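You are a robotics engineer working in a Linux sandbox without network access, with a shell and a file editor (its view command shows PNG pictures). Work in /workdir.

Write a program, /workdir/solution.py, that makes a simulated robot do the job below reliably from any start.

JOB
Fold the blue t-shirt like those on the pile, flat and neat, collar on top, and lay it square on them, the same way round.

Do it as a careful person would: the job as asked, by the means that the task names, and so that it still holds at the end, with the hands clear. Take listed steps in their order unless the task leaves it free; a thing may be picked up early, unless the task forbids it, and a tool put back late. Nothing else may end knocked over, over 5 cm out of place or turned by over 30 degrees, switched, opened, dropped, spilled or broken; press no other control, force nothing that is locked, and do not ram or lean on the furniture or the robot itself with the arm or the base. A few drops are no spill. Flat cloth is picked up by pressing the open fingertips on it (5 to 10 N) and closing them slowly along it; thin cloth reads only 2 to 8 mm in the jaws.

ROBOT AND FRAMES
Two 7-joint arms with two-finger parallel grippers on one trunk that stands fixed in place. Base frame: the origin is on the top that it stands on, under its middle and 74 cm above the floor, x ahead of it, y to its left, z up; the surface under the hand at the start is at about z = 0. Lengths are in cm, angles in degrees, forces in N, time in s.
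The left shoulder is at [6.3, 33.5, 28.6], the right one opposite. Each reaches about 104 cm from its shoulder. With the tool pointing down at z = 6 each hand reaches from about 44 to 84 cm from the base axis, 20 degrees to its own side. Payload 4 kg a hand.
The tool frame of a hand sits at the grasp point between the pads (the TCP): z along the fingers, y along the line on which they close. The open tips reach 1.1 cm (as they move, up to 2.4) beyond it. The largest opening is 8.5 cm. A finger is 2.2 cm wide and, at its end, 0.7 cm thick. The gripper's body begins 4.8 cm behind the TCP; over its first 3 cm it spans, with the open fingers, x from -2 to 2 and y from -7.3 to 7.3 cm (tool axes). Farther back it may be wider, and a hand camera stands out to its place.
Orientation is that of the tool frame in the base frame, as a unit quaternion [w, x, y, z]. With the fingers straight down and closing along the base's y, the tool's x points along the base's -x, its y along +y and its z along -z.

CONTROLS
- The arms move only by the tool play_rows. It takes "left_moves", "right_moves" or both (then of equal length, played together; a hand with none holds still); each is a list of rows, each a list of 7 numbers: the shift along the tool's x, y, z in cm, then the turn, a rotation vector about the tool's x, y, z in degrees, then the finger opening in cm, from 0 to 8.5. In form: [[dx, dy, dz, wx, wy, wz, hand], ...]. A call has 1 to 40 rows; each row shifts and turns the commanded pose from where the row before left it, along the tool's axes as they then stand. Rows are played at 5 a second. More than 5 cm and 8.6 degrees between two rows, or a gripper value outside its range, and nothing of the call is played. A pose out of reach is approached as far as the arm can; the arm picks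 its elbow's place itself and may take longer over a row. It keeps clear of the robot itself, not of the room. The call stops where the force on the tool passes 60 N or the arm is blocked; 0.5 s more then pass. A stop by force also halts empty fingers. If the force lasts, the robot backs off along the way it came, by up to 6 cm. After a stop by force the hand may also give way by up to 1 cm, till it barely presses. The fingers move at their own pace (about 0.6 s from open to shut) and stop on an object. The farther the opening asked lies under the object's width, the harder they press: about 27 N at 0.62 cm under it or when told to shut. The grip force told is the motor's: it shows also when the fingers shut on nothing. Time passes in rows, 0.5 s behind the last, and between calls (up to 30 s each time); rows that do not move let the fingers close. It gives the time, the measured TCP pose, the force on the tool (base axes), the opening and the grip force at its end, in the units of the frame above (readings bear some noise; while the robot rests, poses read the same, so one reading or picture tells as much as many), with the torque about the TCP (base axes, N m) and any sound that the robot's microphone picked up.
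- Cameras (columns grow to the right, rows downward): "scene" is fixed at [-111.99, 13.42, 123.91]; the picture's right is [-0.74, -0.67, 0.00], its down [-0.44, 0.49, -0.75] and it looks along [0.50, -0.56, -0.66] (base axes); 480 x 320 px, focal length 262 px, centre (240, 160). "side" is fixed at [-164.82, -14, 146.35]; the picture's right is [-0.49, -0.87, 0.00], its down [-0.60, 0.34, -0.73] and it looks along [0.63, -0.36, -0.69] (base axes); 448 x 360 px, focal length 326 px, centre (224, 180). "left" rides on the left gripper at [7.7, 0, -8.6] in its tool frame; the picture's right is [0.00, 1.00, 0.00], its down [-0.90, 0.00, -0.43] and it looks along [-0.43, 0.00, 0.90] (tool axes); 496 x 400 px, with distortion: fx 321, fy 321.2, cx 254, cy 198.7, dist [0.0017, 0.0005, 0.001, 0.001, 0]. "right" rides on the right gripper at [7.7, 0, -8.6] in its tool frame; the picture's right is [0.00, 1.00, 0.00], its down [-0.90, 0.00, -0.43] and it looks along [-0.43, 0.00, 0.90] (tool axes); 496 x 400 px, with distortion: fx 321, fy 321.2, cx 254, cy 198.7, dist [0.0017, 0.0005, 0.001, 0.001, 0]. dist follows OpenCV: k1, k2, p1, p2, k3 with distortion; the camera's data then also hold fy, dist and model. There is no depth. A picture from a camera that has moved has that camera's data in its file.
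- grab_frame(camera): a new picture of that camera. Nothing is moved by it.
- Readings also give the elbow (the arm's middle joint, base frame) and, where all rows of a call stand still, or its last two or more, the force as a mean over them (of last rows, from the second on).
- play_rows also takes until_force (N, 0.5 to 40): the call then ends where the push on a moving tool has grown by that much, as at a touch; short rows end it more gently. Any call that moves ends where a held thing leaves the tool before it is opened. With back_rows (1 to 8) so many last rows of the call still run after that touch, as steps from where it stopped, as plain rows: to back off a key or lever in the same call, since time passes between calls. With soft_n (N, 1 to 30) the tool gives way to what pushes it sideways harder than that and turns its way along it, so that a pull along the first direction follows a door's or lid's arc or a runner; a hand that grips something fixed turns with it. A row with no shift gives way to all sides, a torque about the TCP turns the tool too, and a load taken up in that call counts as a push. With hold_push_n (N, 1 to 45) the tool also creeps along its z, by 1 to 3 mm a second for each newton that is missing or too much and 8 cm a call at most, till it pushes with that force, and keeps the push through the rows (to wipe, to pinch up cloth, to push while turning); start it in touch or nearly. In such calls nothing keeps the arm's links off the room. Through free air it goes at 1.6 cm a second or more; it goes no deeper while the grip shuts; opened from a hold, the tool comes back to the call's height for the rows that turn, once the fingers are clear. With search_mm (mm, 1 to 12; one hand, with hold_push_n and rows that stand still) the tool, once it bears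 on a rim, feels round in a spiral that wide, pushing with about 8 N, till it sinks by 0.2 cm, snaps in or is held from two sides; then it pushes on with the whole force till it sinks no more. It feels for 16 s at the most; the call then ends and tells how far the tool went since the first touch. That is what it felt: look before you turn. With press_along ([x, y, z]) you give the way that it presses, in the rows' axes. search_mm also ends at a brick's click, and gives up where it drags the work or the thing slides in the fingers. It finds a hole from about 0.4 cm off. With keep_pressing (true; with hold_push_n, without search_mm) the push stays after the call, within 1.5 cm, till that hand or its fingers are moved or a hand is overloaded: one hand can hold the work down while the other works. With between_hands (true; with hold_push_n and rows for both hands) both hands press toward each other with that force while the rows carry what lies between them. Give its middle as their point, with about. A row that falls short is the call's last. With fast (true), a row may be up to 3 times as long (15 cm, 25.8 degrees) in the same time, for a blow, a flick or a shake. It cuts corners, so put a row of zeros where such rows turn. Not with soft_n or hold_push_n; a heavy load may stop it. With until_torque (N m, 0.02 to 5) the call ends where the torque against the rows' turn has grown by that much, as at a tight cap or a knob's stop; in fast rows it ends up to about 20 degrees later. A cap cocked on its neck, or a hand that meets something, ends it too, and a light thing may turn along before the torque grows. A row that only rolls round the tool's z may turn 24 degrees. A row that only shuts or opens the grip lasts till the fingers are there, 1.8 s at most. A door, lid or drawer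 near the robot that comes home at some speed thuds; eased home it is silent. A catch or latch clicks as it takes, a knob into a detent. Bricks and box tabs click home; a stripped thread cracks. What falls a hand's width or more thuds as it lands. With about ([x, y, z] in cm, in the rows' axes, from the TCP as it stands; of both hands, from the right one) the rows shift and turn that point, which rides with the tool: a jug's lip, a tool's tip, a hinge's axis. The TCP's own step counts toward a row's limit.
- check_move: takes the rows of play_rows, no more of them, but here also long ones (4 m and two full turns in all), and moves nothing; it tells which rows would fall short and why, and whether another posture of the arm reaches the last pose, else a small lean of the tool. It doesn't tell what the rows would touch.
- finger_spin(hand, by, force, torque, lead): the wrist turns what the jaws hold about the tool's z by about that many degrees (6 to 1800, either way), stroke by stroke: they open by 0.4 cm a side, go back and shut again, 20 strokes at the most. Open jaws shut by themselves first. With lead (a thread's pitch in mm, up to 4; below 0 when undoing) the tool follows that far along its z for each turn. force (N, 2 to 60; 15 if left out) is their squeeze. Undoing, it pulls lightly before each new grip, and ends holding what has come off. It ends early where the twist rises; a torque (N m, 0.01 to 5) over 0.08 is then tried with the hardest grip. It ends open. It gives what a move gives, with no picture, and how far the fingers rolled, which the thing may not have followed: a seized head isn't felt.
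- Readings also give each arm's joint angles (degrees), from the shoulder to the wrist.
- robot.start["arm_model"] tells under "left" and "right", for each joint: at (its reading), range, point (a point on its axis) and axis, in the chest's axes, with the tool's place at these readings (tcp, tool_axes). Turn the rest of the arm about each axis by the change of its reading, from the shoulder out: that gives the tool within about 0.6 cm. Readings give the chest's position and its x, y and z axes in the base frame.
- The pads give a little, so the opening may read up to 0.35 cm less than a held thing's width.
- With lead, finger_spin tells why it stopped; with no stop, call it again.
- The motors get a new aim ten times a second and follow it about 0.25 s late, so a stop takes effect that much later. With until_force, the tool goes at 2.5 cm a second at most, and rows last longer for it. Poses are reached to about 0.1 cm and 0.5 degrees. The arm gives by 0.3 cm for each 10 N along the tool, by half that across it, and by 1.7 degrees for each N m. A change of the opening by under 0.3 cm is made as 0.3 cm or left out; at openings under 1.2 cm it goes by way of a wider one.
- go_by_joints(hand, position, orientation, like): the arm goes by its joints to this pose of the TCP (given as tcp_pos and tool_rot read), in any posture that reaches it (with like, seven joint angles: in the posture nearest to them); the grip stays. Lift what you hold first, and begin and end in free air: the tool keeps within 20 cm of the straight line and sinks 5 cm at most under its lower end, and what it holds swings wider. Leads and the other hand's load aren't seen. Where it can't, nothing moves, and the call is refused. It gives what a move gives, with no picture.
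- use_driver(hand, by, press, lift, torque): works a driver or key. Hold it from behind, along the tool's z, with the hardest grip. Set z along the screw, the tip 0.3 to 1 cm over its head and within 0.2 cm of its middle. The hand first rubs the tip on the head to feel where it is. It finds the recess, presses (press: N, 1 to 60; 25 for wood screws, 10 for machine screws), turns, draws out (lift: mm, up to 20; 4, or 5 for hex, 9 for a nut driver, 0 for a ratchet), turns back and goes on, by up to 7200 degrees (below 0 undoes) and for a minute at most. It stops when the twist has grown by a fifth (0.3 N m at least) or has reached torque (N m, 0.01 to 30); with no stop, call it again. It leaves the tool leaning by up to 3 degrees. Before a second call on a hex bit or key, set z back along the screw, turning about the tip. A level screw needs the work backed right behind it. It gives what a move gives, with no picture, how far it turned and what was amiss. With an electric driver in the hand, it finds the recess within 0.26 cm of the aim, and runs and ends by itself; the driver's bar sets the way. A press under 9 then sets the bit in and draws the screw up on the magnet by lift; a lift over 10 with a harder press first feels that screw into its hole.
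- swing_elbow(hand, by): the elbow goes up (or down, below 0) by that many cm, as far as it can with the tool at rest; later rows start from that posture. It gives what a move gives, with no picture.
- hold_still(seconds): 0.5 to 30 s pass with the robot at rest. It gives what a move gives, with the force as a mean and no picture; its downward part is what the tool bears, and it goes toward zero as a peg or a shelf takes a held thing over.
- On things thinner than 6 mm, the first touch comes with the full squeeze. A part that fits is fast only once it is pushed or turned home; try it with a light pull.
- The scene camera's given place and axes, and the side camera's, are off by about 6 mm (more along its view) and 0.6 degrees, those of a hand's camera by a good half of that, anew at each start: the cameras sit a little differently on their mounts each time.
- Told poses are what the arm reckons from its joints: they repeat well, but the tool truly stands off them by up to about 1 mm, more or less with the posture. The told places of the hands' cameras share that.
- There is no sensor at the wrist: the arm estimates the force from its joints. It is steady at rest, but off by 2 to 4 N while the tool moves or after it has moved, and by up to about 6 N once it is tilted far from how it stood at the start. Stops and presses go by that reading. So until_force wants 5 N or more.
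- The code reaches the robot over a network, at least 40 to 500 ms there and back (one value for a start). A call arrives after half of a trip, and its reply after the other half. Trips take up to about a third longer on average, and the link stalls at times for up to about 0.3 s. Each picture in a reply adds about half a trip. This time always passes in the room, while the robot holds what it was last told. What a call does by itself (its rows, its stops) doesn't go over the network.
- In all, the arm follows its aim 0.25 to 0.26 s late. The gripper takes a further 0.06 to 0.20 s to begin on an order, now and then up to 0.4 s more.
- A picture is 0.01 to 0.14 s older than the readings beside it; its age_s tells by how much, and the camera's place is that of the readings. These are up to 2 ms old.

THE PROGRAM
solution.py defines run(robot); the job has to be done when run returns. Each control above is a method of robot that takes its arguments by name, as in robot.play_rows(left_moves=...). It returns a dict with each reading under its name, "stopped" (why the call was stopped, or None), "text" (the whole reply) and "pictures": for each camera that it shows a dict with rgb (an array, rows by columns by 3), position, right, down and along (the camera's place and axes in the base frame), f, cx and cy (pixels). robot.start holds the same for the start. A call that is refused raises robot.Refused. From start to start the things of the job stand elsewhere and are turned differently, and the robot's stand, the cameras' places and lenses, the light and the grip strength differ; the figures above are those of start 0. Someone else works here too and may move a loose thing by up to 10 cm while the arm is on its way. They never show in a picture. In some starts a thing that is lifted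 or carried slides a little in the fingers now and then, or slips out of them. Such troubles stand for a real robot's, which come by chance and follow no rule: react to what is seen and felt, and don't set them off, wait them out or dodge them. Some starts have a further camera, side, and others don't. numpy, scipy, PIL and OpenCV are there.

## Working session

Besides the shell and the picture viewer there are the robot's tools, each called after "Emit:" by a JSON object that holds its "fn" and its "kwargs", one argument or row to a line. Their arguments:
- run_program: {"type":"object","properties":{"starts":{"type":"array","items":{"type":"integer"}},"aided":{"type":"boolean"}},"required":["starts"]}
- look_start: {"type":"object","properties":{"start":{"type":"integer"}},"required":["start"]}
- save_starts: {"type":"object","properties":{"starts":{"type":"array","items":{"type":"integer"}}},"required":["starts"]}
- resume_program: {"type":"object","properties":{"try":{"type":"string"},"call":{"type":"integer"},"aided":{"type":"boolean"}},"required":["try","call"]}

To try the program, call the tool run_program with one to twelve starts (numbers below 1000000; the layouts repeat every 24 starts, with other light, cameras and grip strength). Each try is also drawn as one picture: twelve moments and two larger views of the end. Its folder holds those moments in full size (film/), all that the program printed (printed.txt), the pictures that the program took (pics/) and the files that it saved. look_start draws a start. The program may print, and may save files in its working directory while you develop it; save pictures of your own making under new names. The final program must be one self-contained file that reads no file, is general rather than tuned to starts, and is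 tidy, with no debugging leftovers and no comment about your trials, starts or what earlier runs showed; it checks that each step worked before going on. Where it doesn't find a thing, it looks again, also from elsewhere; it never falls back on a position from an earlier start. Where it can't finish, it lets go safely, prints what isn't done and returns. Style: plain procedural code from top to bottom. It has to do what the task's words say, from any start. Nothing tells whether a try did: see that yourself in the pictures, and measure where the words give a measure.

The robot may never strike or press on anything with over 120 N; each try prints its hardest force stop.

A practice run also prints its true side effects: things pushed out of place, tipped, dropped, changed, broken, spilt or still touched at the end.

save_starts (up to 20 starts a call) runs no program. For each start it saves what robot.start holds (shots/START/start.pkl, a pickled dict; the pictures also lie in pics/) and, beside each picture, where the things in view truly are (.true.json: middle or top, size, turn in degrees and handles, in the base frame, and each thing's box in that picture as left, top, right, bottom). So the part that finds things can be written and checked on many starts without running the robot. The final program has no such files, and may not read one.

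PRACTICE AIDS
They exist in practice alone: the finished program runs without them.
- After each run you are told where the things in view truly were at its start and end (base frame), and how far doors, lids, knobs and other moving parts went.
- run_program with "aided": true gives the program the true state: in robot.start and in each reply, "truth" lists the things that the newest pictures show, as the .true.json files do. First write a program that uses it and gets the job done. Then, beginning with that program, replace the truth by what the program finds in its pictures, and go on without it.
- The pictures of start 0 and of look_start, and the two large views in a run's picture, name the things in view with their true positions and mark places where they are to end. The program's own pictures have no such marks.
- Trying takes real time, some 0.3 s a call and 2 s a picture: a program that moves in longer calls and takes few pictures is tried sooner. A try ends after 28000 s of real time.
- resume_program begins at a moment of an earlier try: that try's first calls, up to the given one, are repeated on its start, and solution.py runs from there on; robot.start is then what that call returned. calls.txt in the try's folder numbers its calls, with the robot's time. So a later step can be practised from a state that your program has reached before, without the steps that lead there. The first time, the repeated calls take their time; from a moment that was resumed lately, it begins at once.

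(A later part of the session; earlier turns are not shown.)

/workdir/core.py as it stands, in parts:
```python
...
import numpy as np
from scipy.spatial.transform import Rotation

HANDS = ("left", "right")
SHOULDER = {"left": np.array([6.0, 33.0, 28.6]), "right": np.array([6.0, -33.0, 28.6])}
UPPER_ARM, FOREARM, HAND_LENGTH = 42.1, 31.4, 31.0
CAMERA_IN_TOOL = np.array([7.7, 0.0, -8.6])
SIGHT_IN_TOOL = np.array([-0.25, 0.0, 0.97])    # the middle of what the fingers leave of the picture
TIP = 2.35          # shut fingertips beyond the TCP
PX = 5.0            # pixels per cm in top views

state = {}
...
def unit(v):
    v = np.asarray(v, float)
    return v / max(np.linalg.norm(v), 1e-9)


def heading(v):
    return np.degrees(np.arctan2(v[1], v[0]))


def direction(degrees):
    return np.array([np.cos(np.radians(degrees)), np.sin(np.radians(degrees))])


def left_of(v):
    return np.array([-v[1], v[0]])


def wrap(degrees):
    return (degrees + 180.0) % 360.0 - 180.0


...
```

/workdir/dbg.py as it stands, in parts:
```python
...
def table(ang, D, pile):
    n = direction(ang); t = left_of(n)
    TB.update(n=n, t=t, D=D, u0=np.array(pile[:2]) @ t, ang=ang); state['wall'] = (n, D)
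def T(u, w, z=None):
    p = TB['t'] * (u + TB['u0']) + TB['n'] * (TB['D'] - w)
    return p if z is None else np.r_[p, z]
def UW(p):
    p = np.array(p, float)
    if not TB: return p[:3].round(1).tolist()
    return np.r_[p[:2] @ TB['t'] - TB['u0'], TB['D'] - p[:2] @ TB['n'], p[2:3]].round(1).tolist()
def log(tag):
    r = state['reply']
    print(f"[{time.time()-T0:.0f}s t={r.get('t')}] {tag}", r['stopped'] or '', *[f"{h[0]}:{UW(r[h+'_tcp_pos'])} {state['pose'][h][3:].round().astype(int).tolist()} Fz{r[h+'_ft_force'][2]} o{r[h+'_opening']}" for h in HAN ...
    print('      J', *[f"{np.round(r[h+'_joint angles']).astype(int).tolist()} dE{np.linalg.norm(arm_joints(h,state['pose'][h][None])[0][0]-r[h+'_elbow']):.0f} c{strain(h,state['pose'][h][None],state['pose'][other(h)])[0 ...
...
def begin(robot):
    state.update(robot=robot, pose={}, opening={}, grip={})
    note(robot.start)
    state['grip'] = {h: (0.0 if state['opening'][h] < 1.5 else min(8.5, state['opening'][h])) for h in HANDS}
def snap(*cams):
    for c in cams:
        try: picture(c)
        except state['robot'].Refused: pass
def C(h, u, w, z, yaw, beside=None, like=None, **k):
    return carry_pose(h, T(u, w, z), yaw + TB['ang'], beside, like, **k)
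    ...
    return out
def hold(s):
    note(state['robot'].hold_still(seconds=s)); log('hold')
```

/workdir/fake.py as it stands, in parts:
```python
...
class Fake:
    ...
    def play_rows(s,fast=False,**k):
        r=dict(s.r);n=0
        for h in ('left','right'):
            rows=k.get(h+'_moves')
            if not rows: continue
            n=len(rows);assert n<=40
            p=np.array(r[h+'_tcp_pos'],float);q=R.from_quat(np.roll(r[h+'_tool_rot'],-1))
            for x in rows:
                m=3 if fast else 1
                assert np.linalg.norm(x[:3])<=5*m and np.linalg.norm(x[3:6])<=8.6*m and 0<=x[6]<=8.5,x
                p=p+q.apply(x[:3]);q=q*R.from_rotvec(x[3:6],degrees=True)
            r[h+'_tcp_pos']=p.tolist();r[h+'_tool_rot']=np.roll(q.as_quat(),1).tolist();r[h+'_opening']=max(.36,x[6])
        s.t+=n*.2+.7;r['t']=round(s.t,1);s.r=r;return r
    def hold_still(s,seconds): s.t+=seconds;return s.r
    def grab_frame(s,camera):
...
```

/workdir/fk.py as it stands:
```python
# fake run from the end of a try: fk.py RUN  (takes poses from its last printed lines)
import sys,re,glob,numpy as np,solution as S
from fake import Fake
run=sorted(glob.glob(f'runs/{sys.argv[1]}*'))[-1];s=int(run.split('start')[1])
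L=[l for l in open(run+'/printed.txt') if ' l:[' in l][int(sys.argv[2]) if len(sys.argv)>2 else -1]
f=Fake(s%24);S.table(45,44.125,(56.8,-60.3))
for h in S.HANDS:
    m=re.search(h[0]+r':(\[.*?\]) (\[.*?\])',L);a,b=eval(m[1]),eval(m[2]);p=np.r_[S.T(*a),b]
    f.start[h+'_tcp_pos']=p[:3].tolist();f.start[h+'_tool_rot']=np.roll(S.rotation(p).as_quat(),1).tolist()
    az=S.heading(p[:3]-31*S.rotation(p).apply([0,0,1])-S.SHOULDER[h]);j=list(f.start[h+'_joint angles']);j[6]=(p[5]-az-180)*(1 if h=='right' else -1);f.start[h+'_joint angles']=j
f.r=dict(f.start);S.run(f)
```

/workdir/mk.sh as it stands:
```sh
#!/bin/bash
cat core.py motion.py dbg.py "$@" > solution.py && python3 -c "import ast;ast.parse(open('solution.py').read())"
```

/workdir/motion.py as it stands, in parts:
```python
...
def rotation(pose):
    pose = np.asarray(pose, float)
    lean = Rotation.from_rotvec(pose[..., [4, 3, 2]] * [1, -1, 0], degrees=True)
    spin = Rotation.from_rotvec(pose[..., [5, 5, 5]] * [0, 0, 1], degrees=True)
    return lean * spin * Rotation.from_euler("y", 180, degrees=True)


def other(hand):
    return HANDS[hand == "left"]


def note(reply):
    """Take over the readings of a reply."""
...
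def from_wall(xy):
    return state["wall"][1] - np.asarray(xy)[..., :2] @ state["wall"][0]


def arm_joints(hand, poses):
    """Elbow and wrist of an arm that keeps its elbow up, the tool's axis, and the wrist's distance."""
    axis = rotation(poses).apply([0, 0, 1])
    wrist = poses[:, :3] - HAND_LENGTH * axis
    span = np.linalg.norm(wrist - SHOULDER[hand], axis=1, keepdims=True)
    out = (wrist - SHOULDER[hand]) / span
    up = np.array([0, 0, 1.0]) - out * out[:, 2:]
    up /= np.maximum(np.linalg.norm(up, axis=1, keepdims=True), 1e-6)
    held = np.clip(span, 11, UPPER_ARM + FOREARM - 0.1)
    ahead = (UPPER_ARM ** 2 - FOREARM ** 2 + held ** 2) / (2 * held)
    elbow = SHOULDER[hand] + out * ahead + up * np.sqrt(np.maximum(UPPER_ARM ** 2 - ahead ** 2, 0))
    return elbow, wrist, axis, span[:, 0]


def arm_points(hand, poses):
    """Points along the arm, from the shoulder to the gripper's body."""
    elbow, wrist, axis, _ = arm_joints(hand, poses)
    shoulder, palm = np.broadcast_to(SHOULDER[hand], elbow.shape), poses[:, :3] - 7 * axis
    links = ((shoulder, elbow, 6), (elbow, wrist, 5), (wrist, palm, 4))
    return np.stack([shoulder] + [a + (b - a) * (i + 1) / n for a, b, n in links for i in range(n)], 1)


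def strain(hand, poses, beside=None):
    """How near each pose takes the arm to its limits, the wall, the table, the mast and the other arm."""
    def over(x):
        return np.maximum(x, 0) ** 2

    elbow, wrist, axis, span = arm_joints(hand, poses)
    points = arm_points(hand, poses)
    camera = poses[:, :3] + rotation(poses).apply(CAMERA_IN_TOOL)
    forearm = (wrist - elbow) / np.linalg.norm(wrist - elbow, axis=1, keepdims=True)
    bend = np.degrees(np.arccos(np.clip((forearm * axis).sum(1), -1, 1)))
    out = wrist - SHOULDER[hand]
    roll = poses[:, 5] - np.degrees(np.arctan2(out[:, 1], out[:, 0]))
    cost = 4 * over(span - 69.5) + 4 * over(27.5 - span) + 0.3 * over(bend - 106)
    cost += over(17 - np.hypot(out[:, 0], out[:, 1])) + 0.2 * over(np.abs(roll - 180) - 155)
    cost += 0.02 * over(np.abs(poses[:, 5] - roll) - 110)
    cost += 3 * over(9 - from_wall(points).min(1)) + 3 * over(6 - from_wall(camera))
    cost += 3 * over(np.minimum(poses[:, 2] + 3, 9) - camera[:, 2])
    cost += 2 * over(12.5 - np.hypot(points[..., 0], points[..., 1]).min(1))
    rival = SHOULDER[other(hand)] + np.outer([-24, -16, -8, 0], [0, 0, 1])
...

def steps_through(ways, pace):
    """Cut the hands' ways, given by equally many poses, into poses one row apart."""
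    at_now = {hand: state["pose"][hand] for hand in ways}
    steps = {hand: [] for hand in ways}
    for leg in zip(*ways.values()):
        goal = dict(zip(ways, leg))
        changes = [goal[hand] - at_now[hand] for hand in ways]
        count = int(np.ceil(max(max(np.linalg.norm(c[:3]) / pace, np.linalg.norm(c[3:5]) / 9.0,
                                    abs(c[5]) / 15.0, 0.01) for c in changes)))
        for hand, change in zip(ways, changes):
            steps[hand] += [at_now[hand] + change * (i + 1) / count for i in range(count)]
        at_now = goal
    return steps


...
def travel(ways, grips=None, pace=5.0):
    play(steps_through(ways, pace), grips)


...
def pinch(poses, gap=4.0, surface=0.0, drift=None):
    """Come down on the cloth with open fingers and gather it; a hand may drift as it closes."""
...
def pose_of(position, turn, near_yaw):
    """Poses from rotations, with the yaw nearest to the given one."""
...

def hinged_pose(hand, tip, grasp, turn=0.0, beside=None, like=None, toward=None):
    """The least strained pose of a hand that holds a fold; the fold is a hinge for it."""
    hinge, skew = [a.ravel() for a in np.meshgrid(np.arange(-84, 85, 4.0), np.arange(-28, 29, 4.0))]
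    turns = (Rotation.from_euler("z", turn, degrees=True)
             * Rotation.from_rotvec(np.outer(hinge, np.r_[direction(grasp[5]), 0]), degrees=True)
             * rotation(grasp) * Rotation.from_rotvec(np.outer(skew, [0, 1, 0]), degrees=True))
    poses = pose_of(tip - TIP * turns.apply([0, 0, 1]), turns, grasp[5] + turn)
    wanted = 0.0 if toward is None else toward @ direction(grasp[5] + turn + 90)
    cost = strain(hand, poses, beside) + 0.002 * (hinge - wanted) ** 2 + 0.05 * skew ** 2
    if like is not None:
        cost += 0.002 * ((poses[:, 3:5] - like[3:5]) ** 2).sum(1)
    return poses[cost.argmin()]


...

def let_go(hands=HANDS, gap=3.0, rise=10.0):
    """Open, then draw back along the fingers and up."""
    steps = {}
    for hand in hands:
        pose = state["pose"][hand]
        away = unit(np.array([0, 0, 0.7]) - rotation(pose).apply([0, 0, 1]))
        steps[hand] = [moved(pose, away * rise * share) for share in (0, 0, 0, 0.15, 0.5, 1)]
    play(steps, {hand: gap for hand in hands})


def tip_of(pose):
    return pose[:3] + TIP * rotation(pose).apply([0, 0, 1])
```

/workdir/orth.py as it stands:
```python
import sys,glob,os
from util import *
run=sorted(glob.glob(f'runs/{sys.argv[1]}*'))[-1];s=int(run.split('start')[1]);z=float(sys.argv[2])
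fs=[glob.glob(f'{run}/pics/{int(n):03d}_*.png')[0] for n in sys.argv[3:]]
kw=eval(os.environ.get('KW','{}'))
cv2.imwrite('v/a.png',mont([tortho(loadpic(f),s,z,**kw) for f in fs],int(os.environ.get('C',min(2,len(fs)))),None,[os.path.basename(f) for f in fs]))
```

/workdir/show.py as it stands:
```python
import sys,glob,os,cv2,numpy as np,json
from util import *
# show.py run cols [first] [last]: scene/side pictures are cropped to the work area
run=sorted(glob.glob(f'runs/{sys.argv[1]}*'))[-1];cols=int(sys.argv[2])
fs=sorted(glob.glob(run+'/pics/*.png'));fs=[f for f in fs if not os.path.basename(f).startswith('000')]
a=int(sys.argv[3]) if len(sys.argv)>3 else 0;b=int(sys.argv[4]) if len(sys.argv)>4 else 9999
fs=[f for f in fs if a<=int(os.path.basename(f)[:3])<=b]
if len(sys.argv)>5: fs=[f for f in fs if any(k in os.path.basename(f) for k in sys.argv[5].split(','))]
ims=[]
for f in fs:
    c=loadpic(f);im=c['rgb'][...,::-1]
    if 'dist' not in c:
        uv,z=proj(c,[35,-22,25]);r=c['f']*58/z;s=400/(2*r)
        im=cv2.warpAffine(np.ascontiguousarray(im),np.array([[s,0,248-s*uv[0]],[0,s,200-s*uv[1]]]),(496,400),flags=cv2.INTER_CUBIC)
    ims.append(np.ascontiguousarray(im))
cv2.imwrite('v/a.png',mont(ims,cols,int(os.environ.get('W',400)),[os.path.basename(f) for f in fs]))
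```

View /workdir/v/a.png

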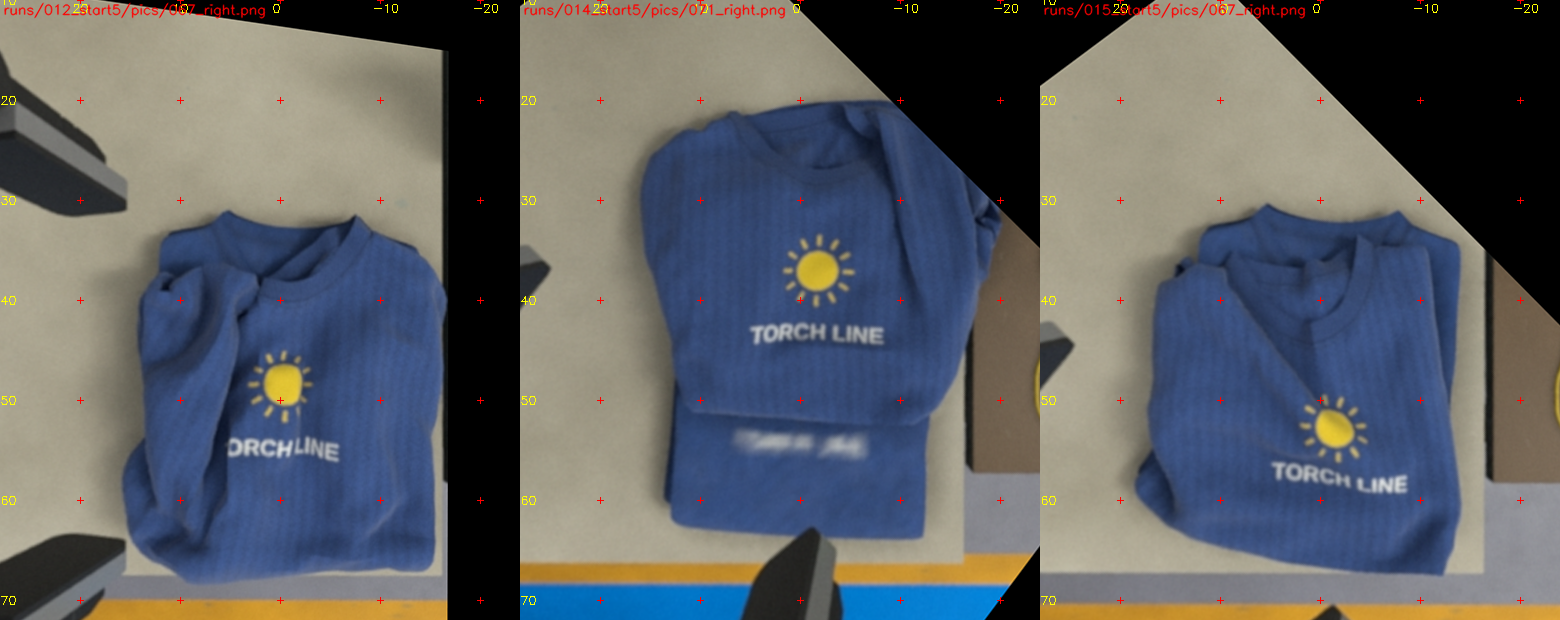

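```bash
cd /workdir && cp motion.py motion_old.py && python3 - <<'E'
s=open('motion.py').read()
a=s.index('def arm_joints');b=s.index('def steps_through')
new='''def arm_joints(hand, poses):
    """Elbow and wrist of an arm that keeps its elbow up, the tool's axes, and the wrist's distance."""
    axes = rotation(poses).as_matrix()
    wrist = poses[:, :3] - HAND_LENGTH * axes[:, :, 2]
    span = np.linalg.norm(wrist - SHOULDER[hand], axis=1, keepdims=True)
    out = (wrist - SHOULDER[hand]) / span
    up = units(UP - out * out[:, 2:])
    held = np.clip(span, 11, UPPER_ARM + FOREARM - 0.1)
    ahead = (UPPER_ARM ** 2 - FOREARM ** 2 + held ** 2) / (2 * held)
    elbow = SHOULDER[hand] + out * ahead + up * np.sqrt(np.maximum(UPPER_ARM ** 2 - ahead ** 2, 0))
    return elbow, wrist, axes, span[:, 0]


def arm_points(hand, poses):
    """Points along the arm, from the shoulder to the gripper's body, and last the camera."""
    elbow, wrist, axes, _ = arm_joints(hand, poses)
    shoulder, palm = np.broadcast_to(SHOULDER[hand], elbow.shape), poses[:, :3] - 7 * axes[:, :, 2]
    links = ((shoulder, elbow, 6), (elbow, wrist, 5), (wrist, palm, 4))
    points = [a + (b - a) * (i + 1) / n for a, b, n in links for i in range(n)]
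    return np.stack(points + [poses[:, :3] + axes @ CAMERA_IN_TOOL], 1)


def wrist_angles(hand, poses):
    """The arm's bearing, how far the wrist bends, and how far it and its last joint are twisted."""
    elbow, wrist, axes, _ = arm_joints(hand, poses)
    out = wrist - SHOULDER[hand]
    forearm, side = units(wrist - elbow), units(np.cross(UP, out))
    local = np.stack([np.cross(side, forearm), side, forearm], 1) @ axes
    bend = np.degrees(np.arccos(np.clip(local[:, 2, 2], -1, 1)))
    swing = np.degrees(np.arctan2(local[:, 1, 2], local[:, 0, 2]))
    swing = np.where(np.abs(swing) > 110, wrap(swing + 180), swing) * np.minimum(bend / 30, 1)
    twist = np.degrees(np.arctan2(local[:, 0, 1] - local[:, 1, 0], -local[:, 0, 0] - local[:, 1, 1]))
    bearing = np.degrees(np.arctan2(out[:, 1], out[:, 0]))
    rough = 180 + bearing - poses[:, 5]
    twist = rough + wrap(twist - rough)
    return bearing, bend, twist, twist - swing


def strain(hand, poses, beside=None):
    """How near each pose takes the arm to its limits, the wall, the table, the mast and the other arm."""
    def over(x):
        return np.maximum(x, 0) ** 2

    _, wrist, _, span = arm_joints(hand, poses)
    bearing, bend, twist, last_joint = wrist_angles(hand, poses)
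    points = arm_points(hand, poses)
    cost = 0.3 * over(span - 68) + 6 * over(span - 72) + 4 * over(28.5 - span) + 0.3 * over(bend - 106)
    cost += over(19 - np.linalg.norm((wrist - SHOULDER[hand])[:, :2], axis=1))
    cost += 0.2 * over(np.maximum(np.abs(twist), np.abs(last_joint)) - 150) + 0.02 * over(np.abs(bearing) - 120)
    cost += 3 * over(9 - from_wall(points[:, :-1]).min(1)) + 3 * over(6 - from_wall(points[:, -1]))
    cost += 3 * over(np.minimum(poses[:, 2] + 3, 9) - points[:, -1, 2]) + over(12 - wrist[:, 2])
    cost += 2 * over(12.5 - np.linalg.norm(points[..., :2], axis=-1).min(1))
    cost += 2 * over(13 - cdist(points[:, -4:].reshape(-1, 3), SHOULDER[hand] + COLUMN).reshape(len(poses), -1).min(1))
    rival = SHOULDER[other(hand)] + COLUMN
    if beside is not None:
        rival = np.vstack([rival, arm_points(other(hand), beside[None])[0]])
    return cost + over(16 - cdist(points.reshape(-1, 3), rival).reshape(len(poses), -1).min(1))


def grid(*ranges):
    return [a.ravel() for a in np.meshgrid(*[np.asarray(r, float) for r in ranges])]


def level_pose(hand, tip, yaws, beside=None):
    """The least strained pose with both fingertips level at a point."""
    yaw, size = grid(yaws, np.arange(-55, 56, 2.5))
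    poses = np.c_[np.zeros((len(yaw), 3)), (size * direction(yaw)).T, yaw]
    poses[:, :3] = tip - tip_of(poses)
    cost = strain(hand, poses, beside) + 0.003 * size ** 2 + 0.0002 * wrist_angles(hand, poses)[2] ** 2
    return poses[cost.argmin()]


def view_pose(hand, xy, height, yaws=None, beside=None):
    """The least strained pose whose camera looks steeply down on a point of the table."""
    yaw, size, slant = grid(np.arange(-120, 420, 15) if yaws is None else yaws,
                            np.arange(-50, 31, 5), np.arange(-15, 16, 7.5))
    poses = np.c_[np.zeros((len(yaw), 3)), (size * direction(yaw) + slant * direction(yaw + 90)).T, yaw]
    sight = rotation(poses).apply(SIGHT_IN_TOOL)
    poses[:, :3] = np.r_[xy, 0] - height * sight - rotation(poses).apply(CAMERA_IN_TOOL)
    cost = strain(hand, poses, beside) + 40 * (1 + sight[:, 2]) + 0.0001 * (yaw - state["pose"][hand][5]) ** 2
    return poses[cost.argmin()]


def moved(pose, shift):
    return pose + np.r_[shift, 0, 0, 0]


def tip_of(pose):
    return pose[..., :3] + TIP * rotation(pose).apply([0, 0, 1])


def smoothest(hand, choices, beside):
    """One pose from each set of (poses, costs), so that strain and change of pose are least."""
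    before, total, links = state["pose"][hand][None], np.zeros(1), []
    for (poses, cost), rival in zip(choices, beside):
        step = cdist(poses * CHANGE, before * CHANGE, "sqeuclidean") + total
        links.append(step.argmin(1))
        total, before = step.min(1) + cost + strain(hand, poses, rival), poses
    index, way = total.argmin(), []
    for (poses, _), link in zip(choices[::-1], links[::-1]):
        way.insert(0, poses[index])
        index = link[index]
    return way


def plan(choices):
    """Ways for one hand or both, clear of each other."""
    count = len(next(iter(choices.values())))
    ways = {hand: [None if hand in choices else state["pose"][hand]] * count for hand in HANDS}
    for hand in ("left", "right", "left") if len(choices) == 2 else choices:
        ways[hand] = smoothest(hand, choices[hand], ways[other(hand)])
    log_plan(ways, choices)
    return {hand: ways[hand] for hand in choices}


def go(goals, gap=None):
    """Take free hands to poses, on an arc about their shoulders."""
    count = 2 + int(max(np.linalg.norm((goal - state["pose"][hand]) * [1, 1, 1, 0.3, 0.3, 0.2])
                        for hand, goal in goals.items()) / 9)
    choices = {}
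    for hand, goal in goals.items():
        start, shoulder = state["pose"][hand], SHOULDER[hand][:2]
        radii = [np.linalg.norm(pose[:2] - shoulder) for pose in (start, goal)]
        bearings = [heading(pose[:2] - shoulder) for pose in (start, goal)]
        farther, higher, lean_x, lean_y = grid([-8, 0, 8], [0, 8], np.arange(-45, 46, 15), np.arange(-45, 46, 15))
        choices[hand] = []
        for share in np.arange(1, count) / count:
            out = direction(np.interp(share, [0, 1], bearings))
            pose = np.r_[shoulder + np.interp(share, [0, 1], radii) * out, (start + share * (goal - start))[2:]]
            pose[2] = max(pose[2], min(SAFE_HEIGHT, start[2] + 9 * count * share, goal[2] + 9 * count * (1 - share)))
            detour = np.c_[np.outer(farther, out), higher, lean_x, lean_y, 0 * higher]
            choices[hand].append((pose + detour, 0.2 * ((detour * CHANGE) ** 2).sum(1)))
        choices[hand].append((goal[None], 0.0))
    travel(plan(choices), None if gap is None else {hand: gap for hand in goals}, 10.0)
    for hand in goals:
        elbow = arm_joints(hand, state["pose"][hand][None])[0][0]
        if np.linalg.norm(elbow - state["reply"][hand + "_elbow"]) > 12:
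            note(state["robot"].swing_elbow(hand=hand, by=15))
            log("elbow")


'''
s=s[:a]+new+s[b:]
a=s.index('def hinged_pose');b=s.index('def let_go')
s=s[:a]+'''def hinged(tip, grasp, turn, toward):
    """Poses, with their costs, of a hand that holds a fold; the fold is a hinge for it."""
    hinge, skew, twist = grid(np.arange(-102, 103, 6), np.arange(-30, 31, 10), np.arange(-24, 25, 12))
    turns = (Rotation.from_rotvec(np.outer(turn + twist, UP), degrees=True)
             * Rotation.from_rotvec(np.outer(hinge, np.r_[direction(grasp[5]), 0]), degrees=True)
             * rotation(grasp) * Rotation.from_rotvec(np.outer(skew, [0, 1, 0]), degrees=True))
    wanted = toward @ direction(grasp[5] + turn + 90)
    return (pose_of(tip - TIP * turns.apply([0, 0, 1]), turns, grasp[5] + turn),
            0.001 * (hinge - wanted) ** 2 + 0.02 * skew ** 2 + 0.02 * twist ** 2)


def carry(grasps, stations, pace=4.0):
    """Take a fold held at two places through stations of (left tip, right tip, wanted lean)."""
    before = np.r_[tip_of(state["pose"]["left"]), tip_of(state["pose"]["right"]), 0, 0]
    first = heading(grasps["left"][:2] - grasps["right"][:2])
    choices = {hand: [] for hand in HANDS}
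    for station in map(np.concatenate, stations):
        count = int(np.linalg.norm((station - before)[:6].reshape(2, 3), axis=1).max() / (2 * pace)) + 1
        for left, right, toward in (np.split(s, [3, 6]) for s in np.linspace(before, station, count + 1)[1:]):
            turn = wrap(heading(left - right) - first)
            choices["left"].append(hinged(left, grasps["left"], turn, toward))
            choices["right"].append(hinged(right, grasps["right"], turn, toward))
        before = station
    travel(plan(choices), None, pace)


'''+s[b:]
a=s.rindex('def tip_of')
s=s[:a].rstrip()+'\n\n\n'
open('motion.py','w').write(s)
c=open('core.py').read()
c=c.replace('from scipy.spatial.transform','from scipy.spatial.distance import cdist\nfrom scipy.spatial.transform')
c=c.replace('PX = 5.0 ','''UP = np.array([0.0, 0.0, 1.0])
COLUMN = np.outer([-24, -16, -8, 0], UP)        # an arm's foot, from its shoulder
CHANGE = np.array([0.12, 0.12, 0.12, 0.06, 0.06, 0.04])     # weights of a change of pose
SAFE_HEIGHT = 20.0
PX = 5.0 ''')
c=c.replace('def heading','''def units(rows):
    return rows / np.maximum(np.linalg.norm(rows, axis=-1, keepdims=True), 1e-9)


def heading''')
open('core.py','w').write(c)
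d=open('dbg.py').read()
a=d.index('def C(h');b=d.index('def hold')
d=d[:a]+d[b:]+'''
def log_plan(ways, choices):
    for h in choices:
        c = [strain(h, p[None], q)[0] for p, q in zip(ways[h], ways[other(h)])]
        if max(c) > 8 or VERBOSE: print('   plan', h, np.round(c).astype(int).tolist(), 'worst', UW(ways[h][int(np.argmax(c))]), ways[h][int(np.argmax(c))][3:].round())
VERBOSE = False
'''
open('dbg.py','w').write(d)
f=open('fake.py').read()
f=f.replace("    def hold_still","    def swing_elbow(s,**k): return s.r\n    def hold_still")
f=f.replace("r[h+'_opening']=max(.36,x[6])","r[h+'_opening']=max(.36,x[6])\n            import solution as S;r[h+'_elbow']=S.arm_joints(h,S.state['pose'][h][None])[0][0].tolist()")
open('fake.py','w').write(f)
E
cat > xl.py <<'E'


def grasp_line(pl, pr, gap=4.0):
    along = heading(pl - pr); g = {}
    for h, p in (('left', pl), ('right', pr)):
        g[h] = level_pose(h, np.r_[p, 0], along + np.arange(-360, 541, 180), g.get('left'))
    go({h: moved(g[h], [0, 0, 10]) for h in HANDS}, gap)
    pinch(g, gap)
    return g

def overview(u=40, w=22, yaws=None):
    pr = view_pose('right', T(u, w), 55, yaws)
    pl = np.r_[T(66, 20, 38), 0, 0, state['pose']['left'][5]]
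    go({'left': pl, 'right': pr}, 8.5)
    snap('right', 'scene', 'side')
NONE = np.zeros(2)
E
cat > e7.py <<'E'

def run(robot):
    table(45, 44.125, (56.8, -60.3)); begin(robot)
    O = T(40.5, 2.6); Y = unit(T(40.5, 22.3) - O); X = -left_of(Y)
    S = lambda x, y: O + x * X + y * Y
    g = grasp_line(S(13.5, 7.5), S(13.5, 31.5))
    PY = -direction(42); PX_ = -left_of(PY); PO = np.array([56.8, -60.3]) - 18.6 * PY
    def Q(xl, xr, z, t=0, zl=None):
        l = np.r_[PO + xl * PX_ + 8.3 * PY, z if zl is None else zl]
        r = np.r_[PO + xr * PX_ + (8.3 + np.sqrt(24 ** 2 - (xl - xr) ** 2)) * PY, z]
        print(UW(l), round(np.linalg.norm(l - SHOULDER['left']), 1))
        return l, r, t * PX_
    L = lambda u, z: (T(u, 10.1, z), T(u, 34.1, z), NONE)
    carry(g, [L(52, 5), L(46, 20), L(42, 50), Q(18, 18, 52)])
    hold(0.5)
    snap('scene', 'side')
    carry(g, [Q(14, 14, 49.5), Q(4, 2, 46), Q(0.5, -6, 38), Q(0, -10, 30)], 4)
    snap('scene', 'side')
    carry(g, [Q(0, -7, 25), Q(3, 0, 19, -20), Q(10, 10, 10, -30), Q(13.5, 13.5, 5.5, -40)], 3.5)
    let_go()
    overview(0, 46, [135, 180, 225])
E
./mk.sh xl.py e7.py && grep -n ' l:\[' runs/013_start5/printed.txt | sed -n 6p | cut -c1-150; time python3 fk.py 013 5 | grep -v own | cut -c1-200
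```

```text
13:[88s t=63.3] play  l:[71.9, 18.0, 38.0] [0, 0, 133] Fz-0.3 o8.53 r:[39.9, 27.8, 44.8] [10, 11, 225] Fz-0.6 o8.53
   plan left [0, 0, 0, 0, 0, 54] worst [54.0, 10.2, 12.3] [ 2.  2. 45.]
   plan right [0, 0, 0, 0, 0, 54] worst [54.0, 34.2, 12.3] [  2.   2. 225.]
[0s t=2.3] play  l:[54.0, 10.2, 12.3] [2, 2, 45] Fz0.0 o4.0 r:[54.0, 34.2, 12.3] [2, 2, 225] Fz0.0 o4.0
      J [53, 27, 1, 62, 0, 90, -1] dE0 c54 [6, 23, 50, 80, -18, 85, 30] dE0 c54
[0s t=5.6] play  l:[54.0, 10.2, 2.5] [2, 2, 45] Fz0.0 o0.36 r:[54.0, 34.2, 2.5] [2, 2, 225] Fz0.0 o0.36
      J [53, 27, 1, 62, 0, 90, -1] dE0 c54 [6, 23, 50, 80, -18, 85, 30] dE0 c55
[17.4, 35.4, 52.0] 89.6
[1s t=12.1] play  l:[19.6, 35.4, 53.0] [46, -47, 44] Fz0.0 o0.36 r:[19.2, 59.8, 54.2] [17, 0, 223] Fz0.0 o0.36
      J [53, 27, 1, 62, 0, 90, -1] dE0 c1 [6, 23, 50, 80, -18, 85, 30] dE0 c1
[1s t=12.1] hold  l:[19.6, 35.4, 53.0] [46, -47, 44] Fz0.0 o0.36 r:[19.2, 59.8, 54.2] [17, 0, 223] Fz0.0 o0.36
      J [53, 27, 1, 62, 0, 90, -1] dE0 c1 [6, 23, 50, 80, -18, 85, 30] dE0 c1
[13.4, 35.6, 49.5] 92.9
[3.5, 36.1, 46.0] 101.9
[-0.0, 36.3, 38.0] 104.3
[-0.5, 36.3, 30.0] 104.3
[1s t=16.1] play  l:[1.8, 36.4, 30.0] [66, -61, 47] Fz0.0 o0.36 r:[-9.0, 58.9, 32.3] [12, -2, 247] Fz0.0 o0.36
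      J [53, 27, 1, 62, 0, 90, -1] dE0 c6 [6, 23, 50, 80, -18, 85, 30] dE0 c0
[-0.5, 36.3, 25.0] 104.4
[2.5, 36.2, 19.0] 101.8
[9.4, 35.8, 10.0] 96.2
[12.9, 35.6, 5.5] 93.9
[2s t=19.2] play  l:[14.8, 35.6, 6.9] [38, -38, 43] Fz0.0 o0.36 r:[13.3, 59.7, 7.6] [-14, 20, 221] Fz0.0 o0.36
      J [53, 27, 1, 62, 0, 90, -1] dE0 c0 [6, 23, 50, 80, -18, 85, 30] dE0 c0
[2s t=21.1] play  l:[20.2, 35.6, 15.3] [38, -38, 43] Fz0.0 o3.0 r:[10.8, 60.1, 17.3] [-14, 20, 221] Fz0.0 o3.0
      J [53, 27, 1, 62, 0, 90, -1] dE0 c0 [6, 23, 50, 80, -18, 85, 30] dE0 c0
[2s t=23.4] play  l:[66.0, 20.0, 38.0] [0, 0, 43] Fz0.0 o8.5 r:[4.1, 50.1, 44.8] [15, 0, 180] Fz0.0 o8.5
      J [53, 27, 1, 62, 0, 90, -1] dE0 c0 [6, 23, 50, 80, -18, 85, 30] dE0 c0
real	0m2.345s
user	0m2.273s
sys	0m0.150s
```

```bash
cd /workdir && python3 - <<'E'
s=open('motion.py').read()
old=s[s.index('    rival = SHOULDER[other(hand)] + COLUMN'):s.index('def grid')]
new='''    rival, girth = SHOULDER[other(hand)] + COLUMN, np.full(len(COLUMN), GIRTH[0])
    if beside is not None:
        rival, girth = np.vstack([rival, arm_points(other(hand), beside[None])[0]]), np.r_[girth, GIRTH]
    gaps = (cdist(points.reshape(-1, 3), rival) - girth).min(1).reshape(len(poses), -1) - GIRTH
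    return cost + over(-gaps.min(1))


'''
s=s.replace(old,new)
open('motion.py','w').write(s)
c=open('core.py').read()
c=c.replace('CHANGE =','GIRTH = np.r_[np.full(14, 8.0), 7.0, 4.5]       # room kept around the points of an arm\nCHANGE =')
open('core.py','w').write(c)
E
./mk.sh xl.py e7.py;python3 fk.py 013 5 | grep -v 'own\| J ' | cut -c1-200
```

```text
[0s t=2.3] play  l:[54.0, 10.2, 12.3] [2, 2, 45] Fz0.0 o4.0 r:[54.0, 34.1, 12.4] [0, 0, 225] Fz0.0 o4.0
[0s t=5.6] play  l:[54.0, 10.2, 2.5] [2, 2, 45] Fz0.0 o0.36 r:[54.0, 34.1, 2.4] [0, 0, 225] Fz0.0 o0.36
[17.4, 35.4, 52.0] 89.6
[1s t=11.5] play  l:[19.6, 35.4, 53.0] [46, -47, 44] Fz0.0 o0.36 r:[19.2, 59.3, 54.3] [8, -9, 222] Fz0.0 o0.36
[1s t=11.5] hold  l:[19.6, 35.4, 53.0] [46, -47, 44] Fz0.0 o0.36 r:[19.2, 59.3, 54.3] [8, -9, 222] Fz0.0 o0.36
[13.4, 35.6, 49.5] 92.9
[3.5, 36.1, 46.0] 101.9
[-0.0, 36.3, 38.0] 104.3
[-0.5, 36.3, 30.0] 104.3
[1s t=15.5] play  l:[1.8, 36.4, 30.0] [66, -61, 47] Fz0.0 o0.36 r:[-8.9, 58.8, 32.3] [11, -5, 247] Fz0.0 o0.36
[-0.5, 36.3, 25.0] 104.4
[2.5, 36.2, 19.0] 101.8
[9.4, 35.8, 10.0] 96.2
[12.9, 35.6, 5.5] 93.9
[2s t=18.6] play  l:[14.7, 35.6, 7.1] [34, -34, 43] Fz0.0 o0.36 r:[15.2, 59.5, 7.6] [16, -18, 222] Fz0.0 o0.36
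[2s t=20.5] play  l:[19.5, 35.6, 15.9] [34, -34, 43] Fz0.0 o3.0 r:[17.6, 59.4, 17.3] [16, -18, 222] Fz0.0 o3.0
[2s t=22.8] play  l:[66.0, 20.0, 38.0] [0, 0, 43] Fz0.0 o8.5 r:[4.1, 50.1, 44.8] [15, 0, 180] Fz0.0 o8.5
```

Emit:
{"fn": "resume_program", "kwargs": {
  "try": "013_start5",
  "call": 29,
  "aided": true
}}

```text
start 5: the program ran to its end; ended at 101 s after 15 calls; force stops 0; side effects: none; picture: runs/016_start5/film.png
truly, at the start (base frame, cm): blue t-shirt middle [36.2, -25.6, 3.3], its own corners (two of the hem, then the upper outer ends) [[36.2, -47.4, 0.2], [17.9, -15.3, 0.2], [42.3, -14.1, 0.1], [46.3, -25.8, 0.1]], the middle of its top edge [39.7, -24.4, 7.3], 25% lying open; folded blue t-shirt middle [56.8, -60.3, 2.9], turned -48.0 degrees; folded blue t-shirt middle [58.0, -59.1, 0.9], turned -50.0 degrees
truly, at the end (base frame, cm): blue t-shirt middle [55.9, -58.5, 5.7], its own corners (two of the hem, then the upper outer ends) [[65.3, -48.2, 4.9], [66.1, -50.0, 5.2], [55.3, -51.7, 4.0], [58.7, -56.0, 5.7]], the middle of its top edge [67.1, -49.1, 5.6], 25% lying open; folded blue t-shirt middle [56.8, -60.3, 2.9], turned -48.0 degrees; folded blue t-shirt middle [58.0, -59.1, 0.9], turned -50.0 degrees
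[114s t=67.6] play  l:[54.0, 10.2, 12.4] [2, 2, 45] Fz0.0 o3.97 r:[53.9, 34.1, 12.4] [0, 0, 225] Fz0.8 o4.08
      J [29, 36, -15, 94, 14, 52, 84] dE5 c1 [20, 18, -27, 129, 14, 36, -12] dE5 c1
[171s t=76.0] play  l:[53.7, 10.1, 3.0] [2, 1, 45] Fz8.0 o0.68 r:[54.0, 34.0, 2.8] [0, 0, 225] Fz11.1 o0.73
      J [31, 45, -13, 98, 18, 38, 81] dE5 c1 [33, 33, -12, 135, 27, 15, -25] dE4 c1
[17.4, 35.4, 52.0] 89.6
[225s t=83.4] play  l:[19.6, 35.5, 52.2] [46, -47, 43] Fz0.0 o0.41 r:[19.2, 59.2, 54.0] [8, -9, 222] Fz-0.5 o0.32
      J [61, 38, -7, 46, 37, 37, 55] dE2 c0 [-44, 2, -8, 62, 3, 104, 79] dE1 c0
[232s t=84.5] hold  l:[19.6, 35.5, 52.2] [46, -47, 43] Fz-0.1 o0.41 r:[19.2, 59.2, 54.0] [8, -9, 222] Fz-0.7 o0.32
      J [61, 38, -7, 46, 37, 37, 55] dE2 c0 [-44, 2, -8, 62, 3, 104, 79] dE1 c0
   own [[14.6, 32.4, 41.2], [19.1, 34.0, 16.0], [13.2, 42.4, 4.8], [21.1, 40.9, 32.5]] neck [14.5, 29.7, 40.4] open 0.09 top 53.1
   own [[14.5, 32.4, 41.2], [19.0, 34.2, 16.0], [13.1, 42.3, 4.8], [20.9, 40.9, 32.5]] neck [14.4, 29.7, 40.4] open 0.09 top 53.1
[13.4, 35.6, 49.5] 92.9
[3.5, 36.1, 46.0] 101.9
[-0.0, 36.3, 38.0] 104.3
[-0.5, 36.3, 30.0] 104.3
[274s t=89.8] play  l:[1.7, 36.4, 30.0] [66, -61, 47] Fz0.3 o0.41 r:[-8.9, 58.9, 32.3] [11, -5, 246] Fz0.4 o0.32
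      J [71, 86, 75, 21, 27, 8, -12] dE7 c7 [-49, 40, -14, 47, 6, 82, 105] dE3 c0
   own [[-5.0, 33.1, 20.7], [1.0, 32.9, 5.3], [7.1, 41.7, 4.2], [-0.4, 42.0, 11.0]] neck [-2.7, 30.8, 20.4] open 0.14 top 31.3
   own [[-5.0, 33.1, 20.7], [1.0, 32.9, 5.3], [7.1, 41.7, 4.2], [-0.4, 41.9, 11.0]] neck [-2.8, 30.6, 20.5] open 0.14 top 31.3
[-0.5, 36.3, 25.0] 104.4
[2.5, 36.2, 19.0] 101.8
[9.4, 35.8, 10.0] 96.2
[12.9, 35.6, 5.5] 93.9
[310s t=94.0] play  l:[14.8, 35.7, 7.1] [34, -34, 43] Fz2.0 o0.41 r:[15.2, 59.7, 7.8] [16, -18, 222] Fz2.5 o0.32
      J [60, 70, -4, 50, 49, 20, 36] dE2 c0 [-26, 27, 14, 137, 14, -7, 65] dE3 c0
[327s t=96.8] play  l:[19.6, 35.7, 15.9] [34, -34, 43] Fz0.3 o3.0 r:[17.7, 59.7, 17.3] [16, -18, 222] Fz1.8 o3.0
      J [61, 56, -4, 63, 49, 21, 35] dE2 c0 [-28, 8, 9, 134, 14, 16, 66] dE0 c0
[330s t=99.8] play  l:[66.1, 20.1, 37.9] [0, 0, 43] Fz-1.0 o8.53 r:[4.1, 50.1, 44.8] [15, 0, 180] Fz-0.2 o8.53
      J [20, 8, -36, 86, 5, 87, 81] dE4 c0 [-30, 21, 10, 56, -13, 91, 38] dE1 c0
   own [[2.5, 32.0, 4.9], [0.7, 32.7, 5.2], [7.1, 41.6, 4.0], [1.7, 42.2, 5.7]] neck [0.6, 31.4, 5.6] open 0.25 top 10.5
```

```bash
cd /workdir && W=496 python3 show.py 016 3 42
```

```text
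(no output)
```

View /workdir/v/a.png

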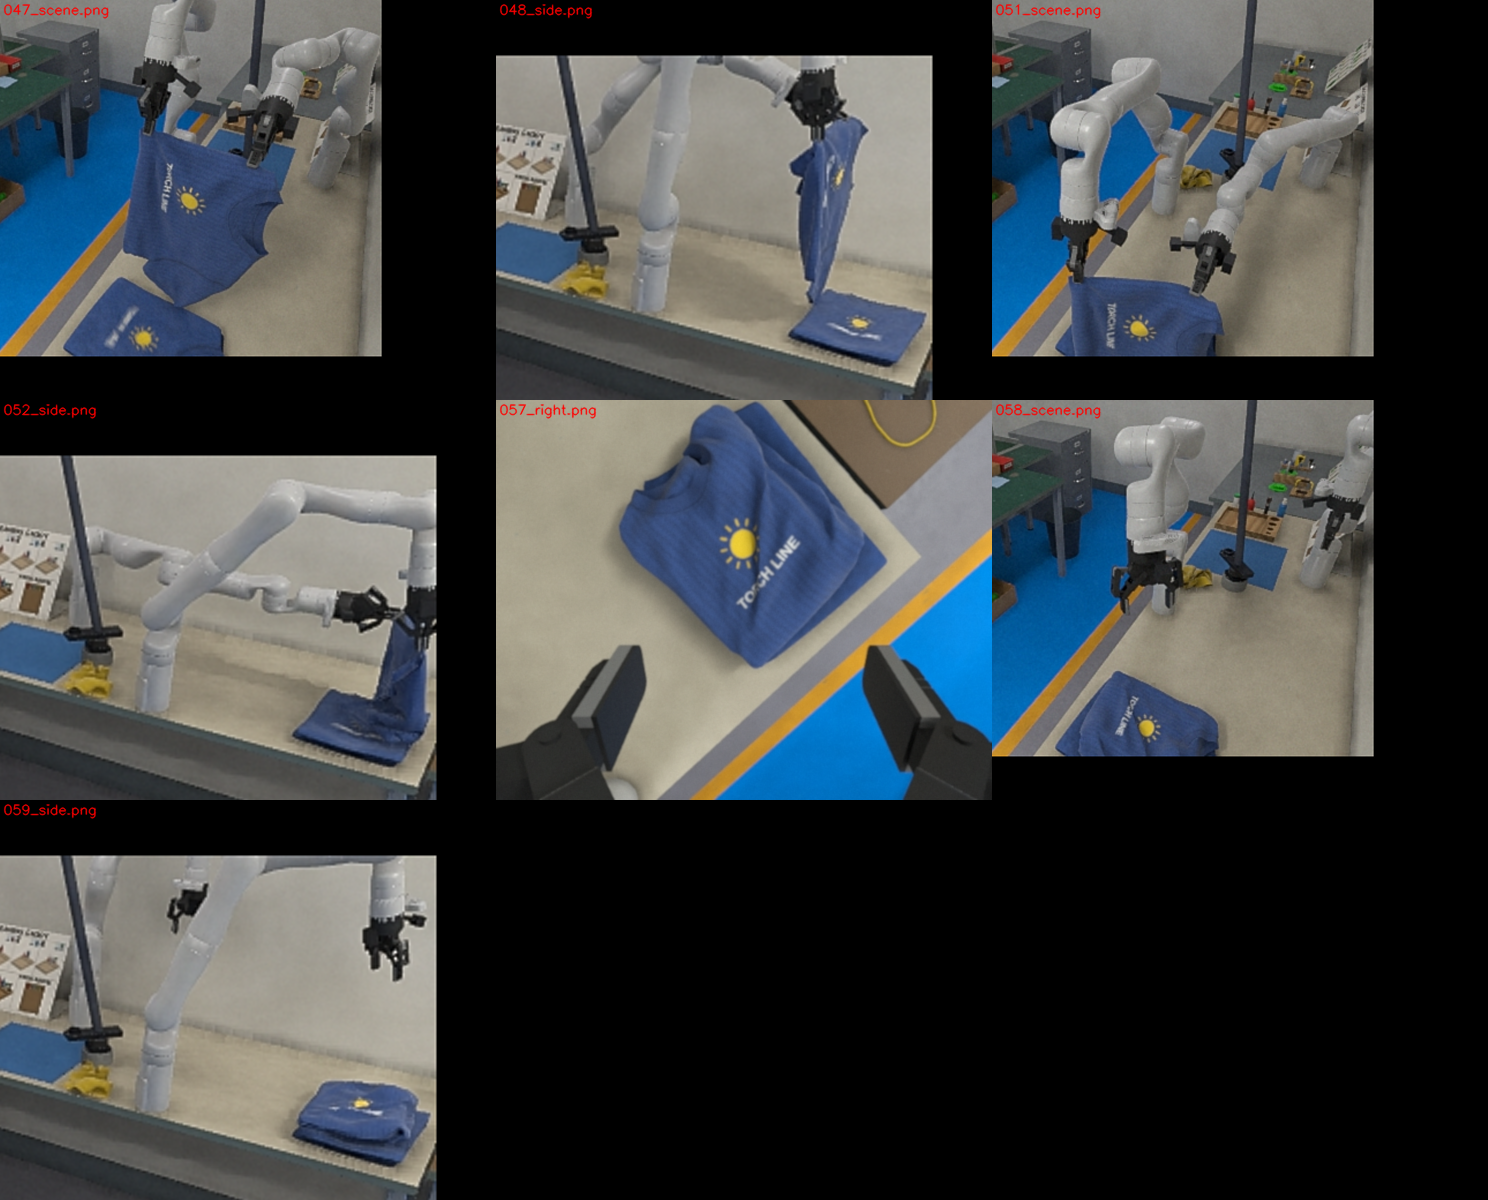

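```bash
cd /workdir && cat runs/016_start5/calls.txt | tail -3; KW="dict(k=16,u0=-22,u1=24,w0=22,w1=72)" python3 orth.py 016 6 57
```

```text
42 100.0 s grab_frame
43 100.2 s grab_frame
44 100.4 s grab_frame
```

View /workdir/v/a.png

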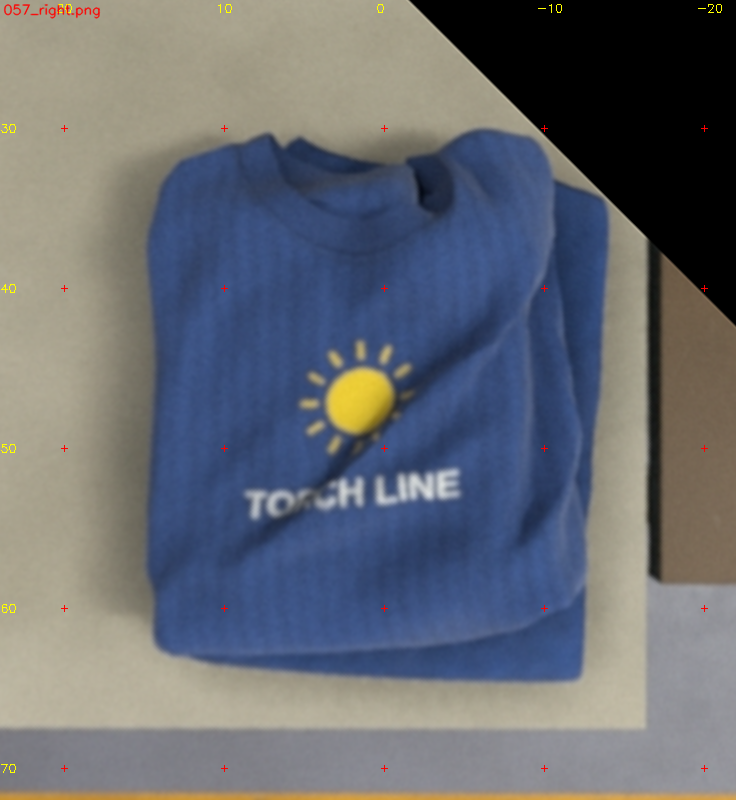

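```bash
cd /workdir
cat > e8.py <<'E'

def tug(a, b, across, gap=4.0):
    yaws = heading(across) + 90 + np.arange(-360, 541, 180)
    g = level_pose('right', np.r_[a, 3.9], yaws, state['pose']['left'])
    go({'right': moved(g, [0, 0, 12])}, gap)
    pinch({'right': g}, gap, 3.9)
    p = state['pose']['right']
    travel({'right': [moved(p, [0, 0, 1.5]), moved(p, np.r_[b - a, 1.5]), moved(p, np.r_[b - a, 0.3])]}, None, 2)
    let_go(['right'])
    go({'right': view_pose('right', T(0, 46), 55, [135, 180, 225])}, 8.5)
    snap('right', 'side')

def run(robot):
    table(45, 44.125, (56.8, -60.3)); begin(robot)
    U = T(1, 0) - T(0, 0)
    tug(T(-10.3, 58), T(-12, 63), U)
    tug(T(-8.7, 34), T(-13.5, 37), U)
E
./mk.sh xl.py e8.py;python3 fk.py 016 | grep -v 'own\| J ' | cut -c1-200
```

```text
[0s t=1.7] play  l:[66.1, 20.1, 37.9] [0, 0, 43] Fz0.0 o8.53 r:[-10.3, 58.0, 18.2] [0, 0, 225] Fz0.0 o4.0
[0s t=5.0] play  l:[66.1, 20.1, 37.9] [0, 0, 43] Fz0.0 o8.53 r:[-10.3, 58.0, 6.3] [0, 0, 225] Fz0.0 o0.36
[0s t=6.7] play  l:[66.1, 20.1, 37.9] [0, 0, 43] Fz0.0 o8.53 r:[-12.0, 63.0, 6.6] [0, 0, 225] Fz0.0 o0.36
[0s t=8.6] play  l:[66.1, 20.1, 37.9] [0, 0, 43] Fz0.0 o8.53 r:[-12.0, 63.0, 16.6] [0, 0, 225] Fz0.0 o3.0
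[0s t=10.5] play  l:[66.1, 20.1, 37.9] [0, 0, 43] Fz0.0 o8.53 r:[4.1, 50.1, 44.8] [15, 0, 180] Fz0.0 o8.5
[0s t=12.2] play  l:[66.1, 20.1, 37.9] [0, 0, 43] Fz0.0 o8.53 r:[-8.7, 34.4, 18.2] [7, 7, 225] Fz0.0 o4.0
[0s t=15.5] play  l:[66.1, 20.1, 37.9] [0, 0, 43] Fz0.0 o8.53 r:[-8.7, 34.4, 6.5] [7, 7, 225] Fz0.0 o0.36
[0s t=17.2] play  l:[66.1, 20.1, 37.9] [0, 0, 43] Fz0.0 o8.53 r:[-13.5, 37.4, 6.8] [7, 7, 225] Fz0.0 o0.36
[0s t=19.1] play  l:[66.1, 20.1, 37.9] [0, 0, 43] Fz0.0 o8.53 r:[-13.5, 38.4, 16.7] [7, 7, 225] Fz0.0 o3.0
[0s t=21.4] play  l:[66.1, 20.1, 37.9] [0, 0, 43] Fz0.0 o8.53 r:[4.1, 50.1, 44.8] [15, 0, 180] Fz0.0 o8.5
```

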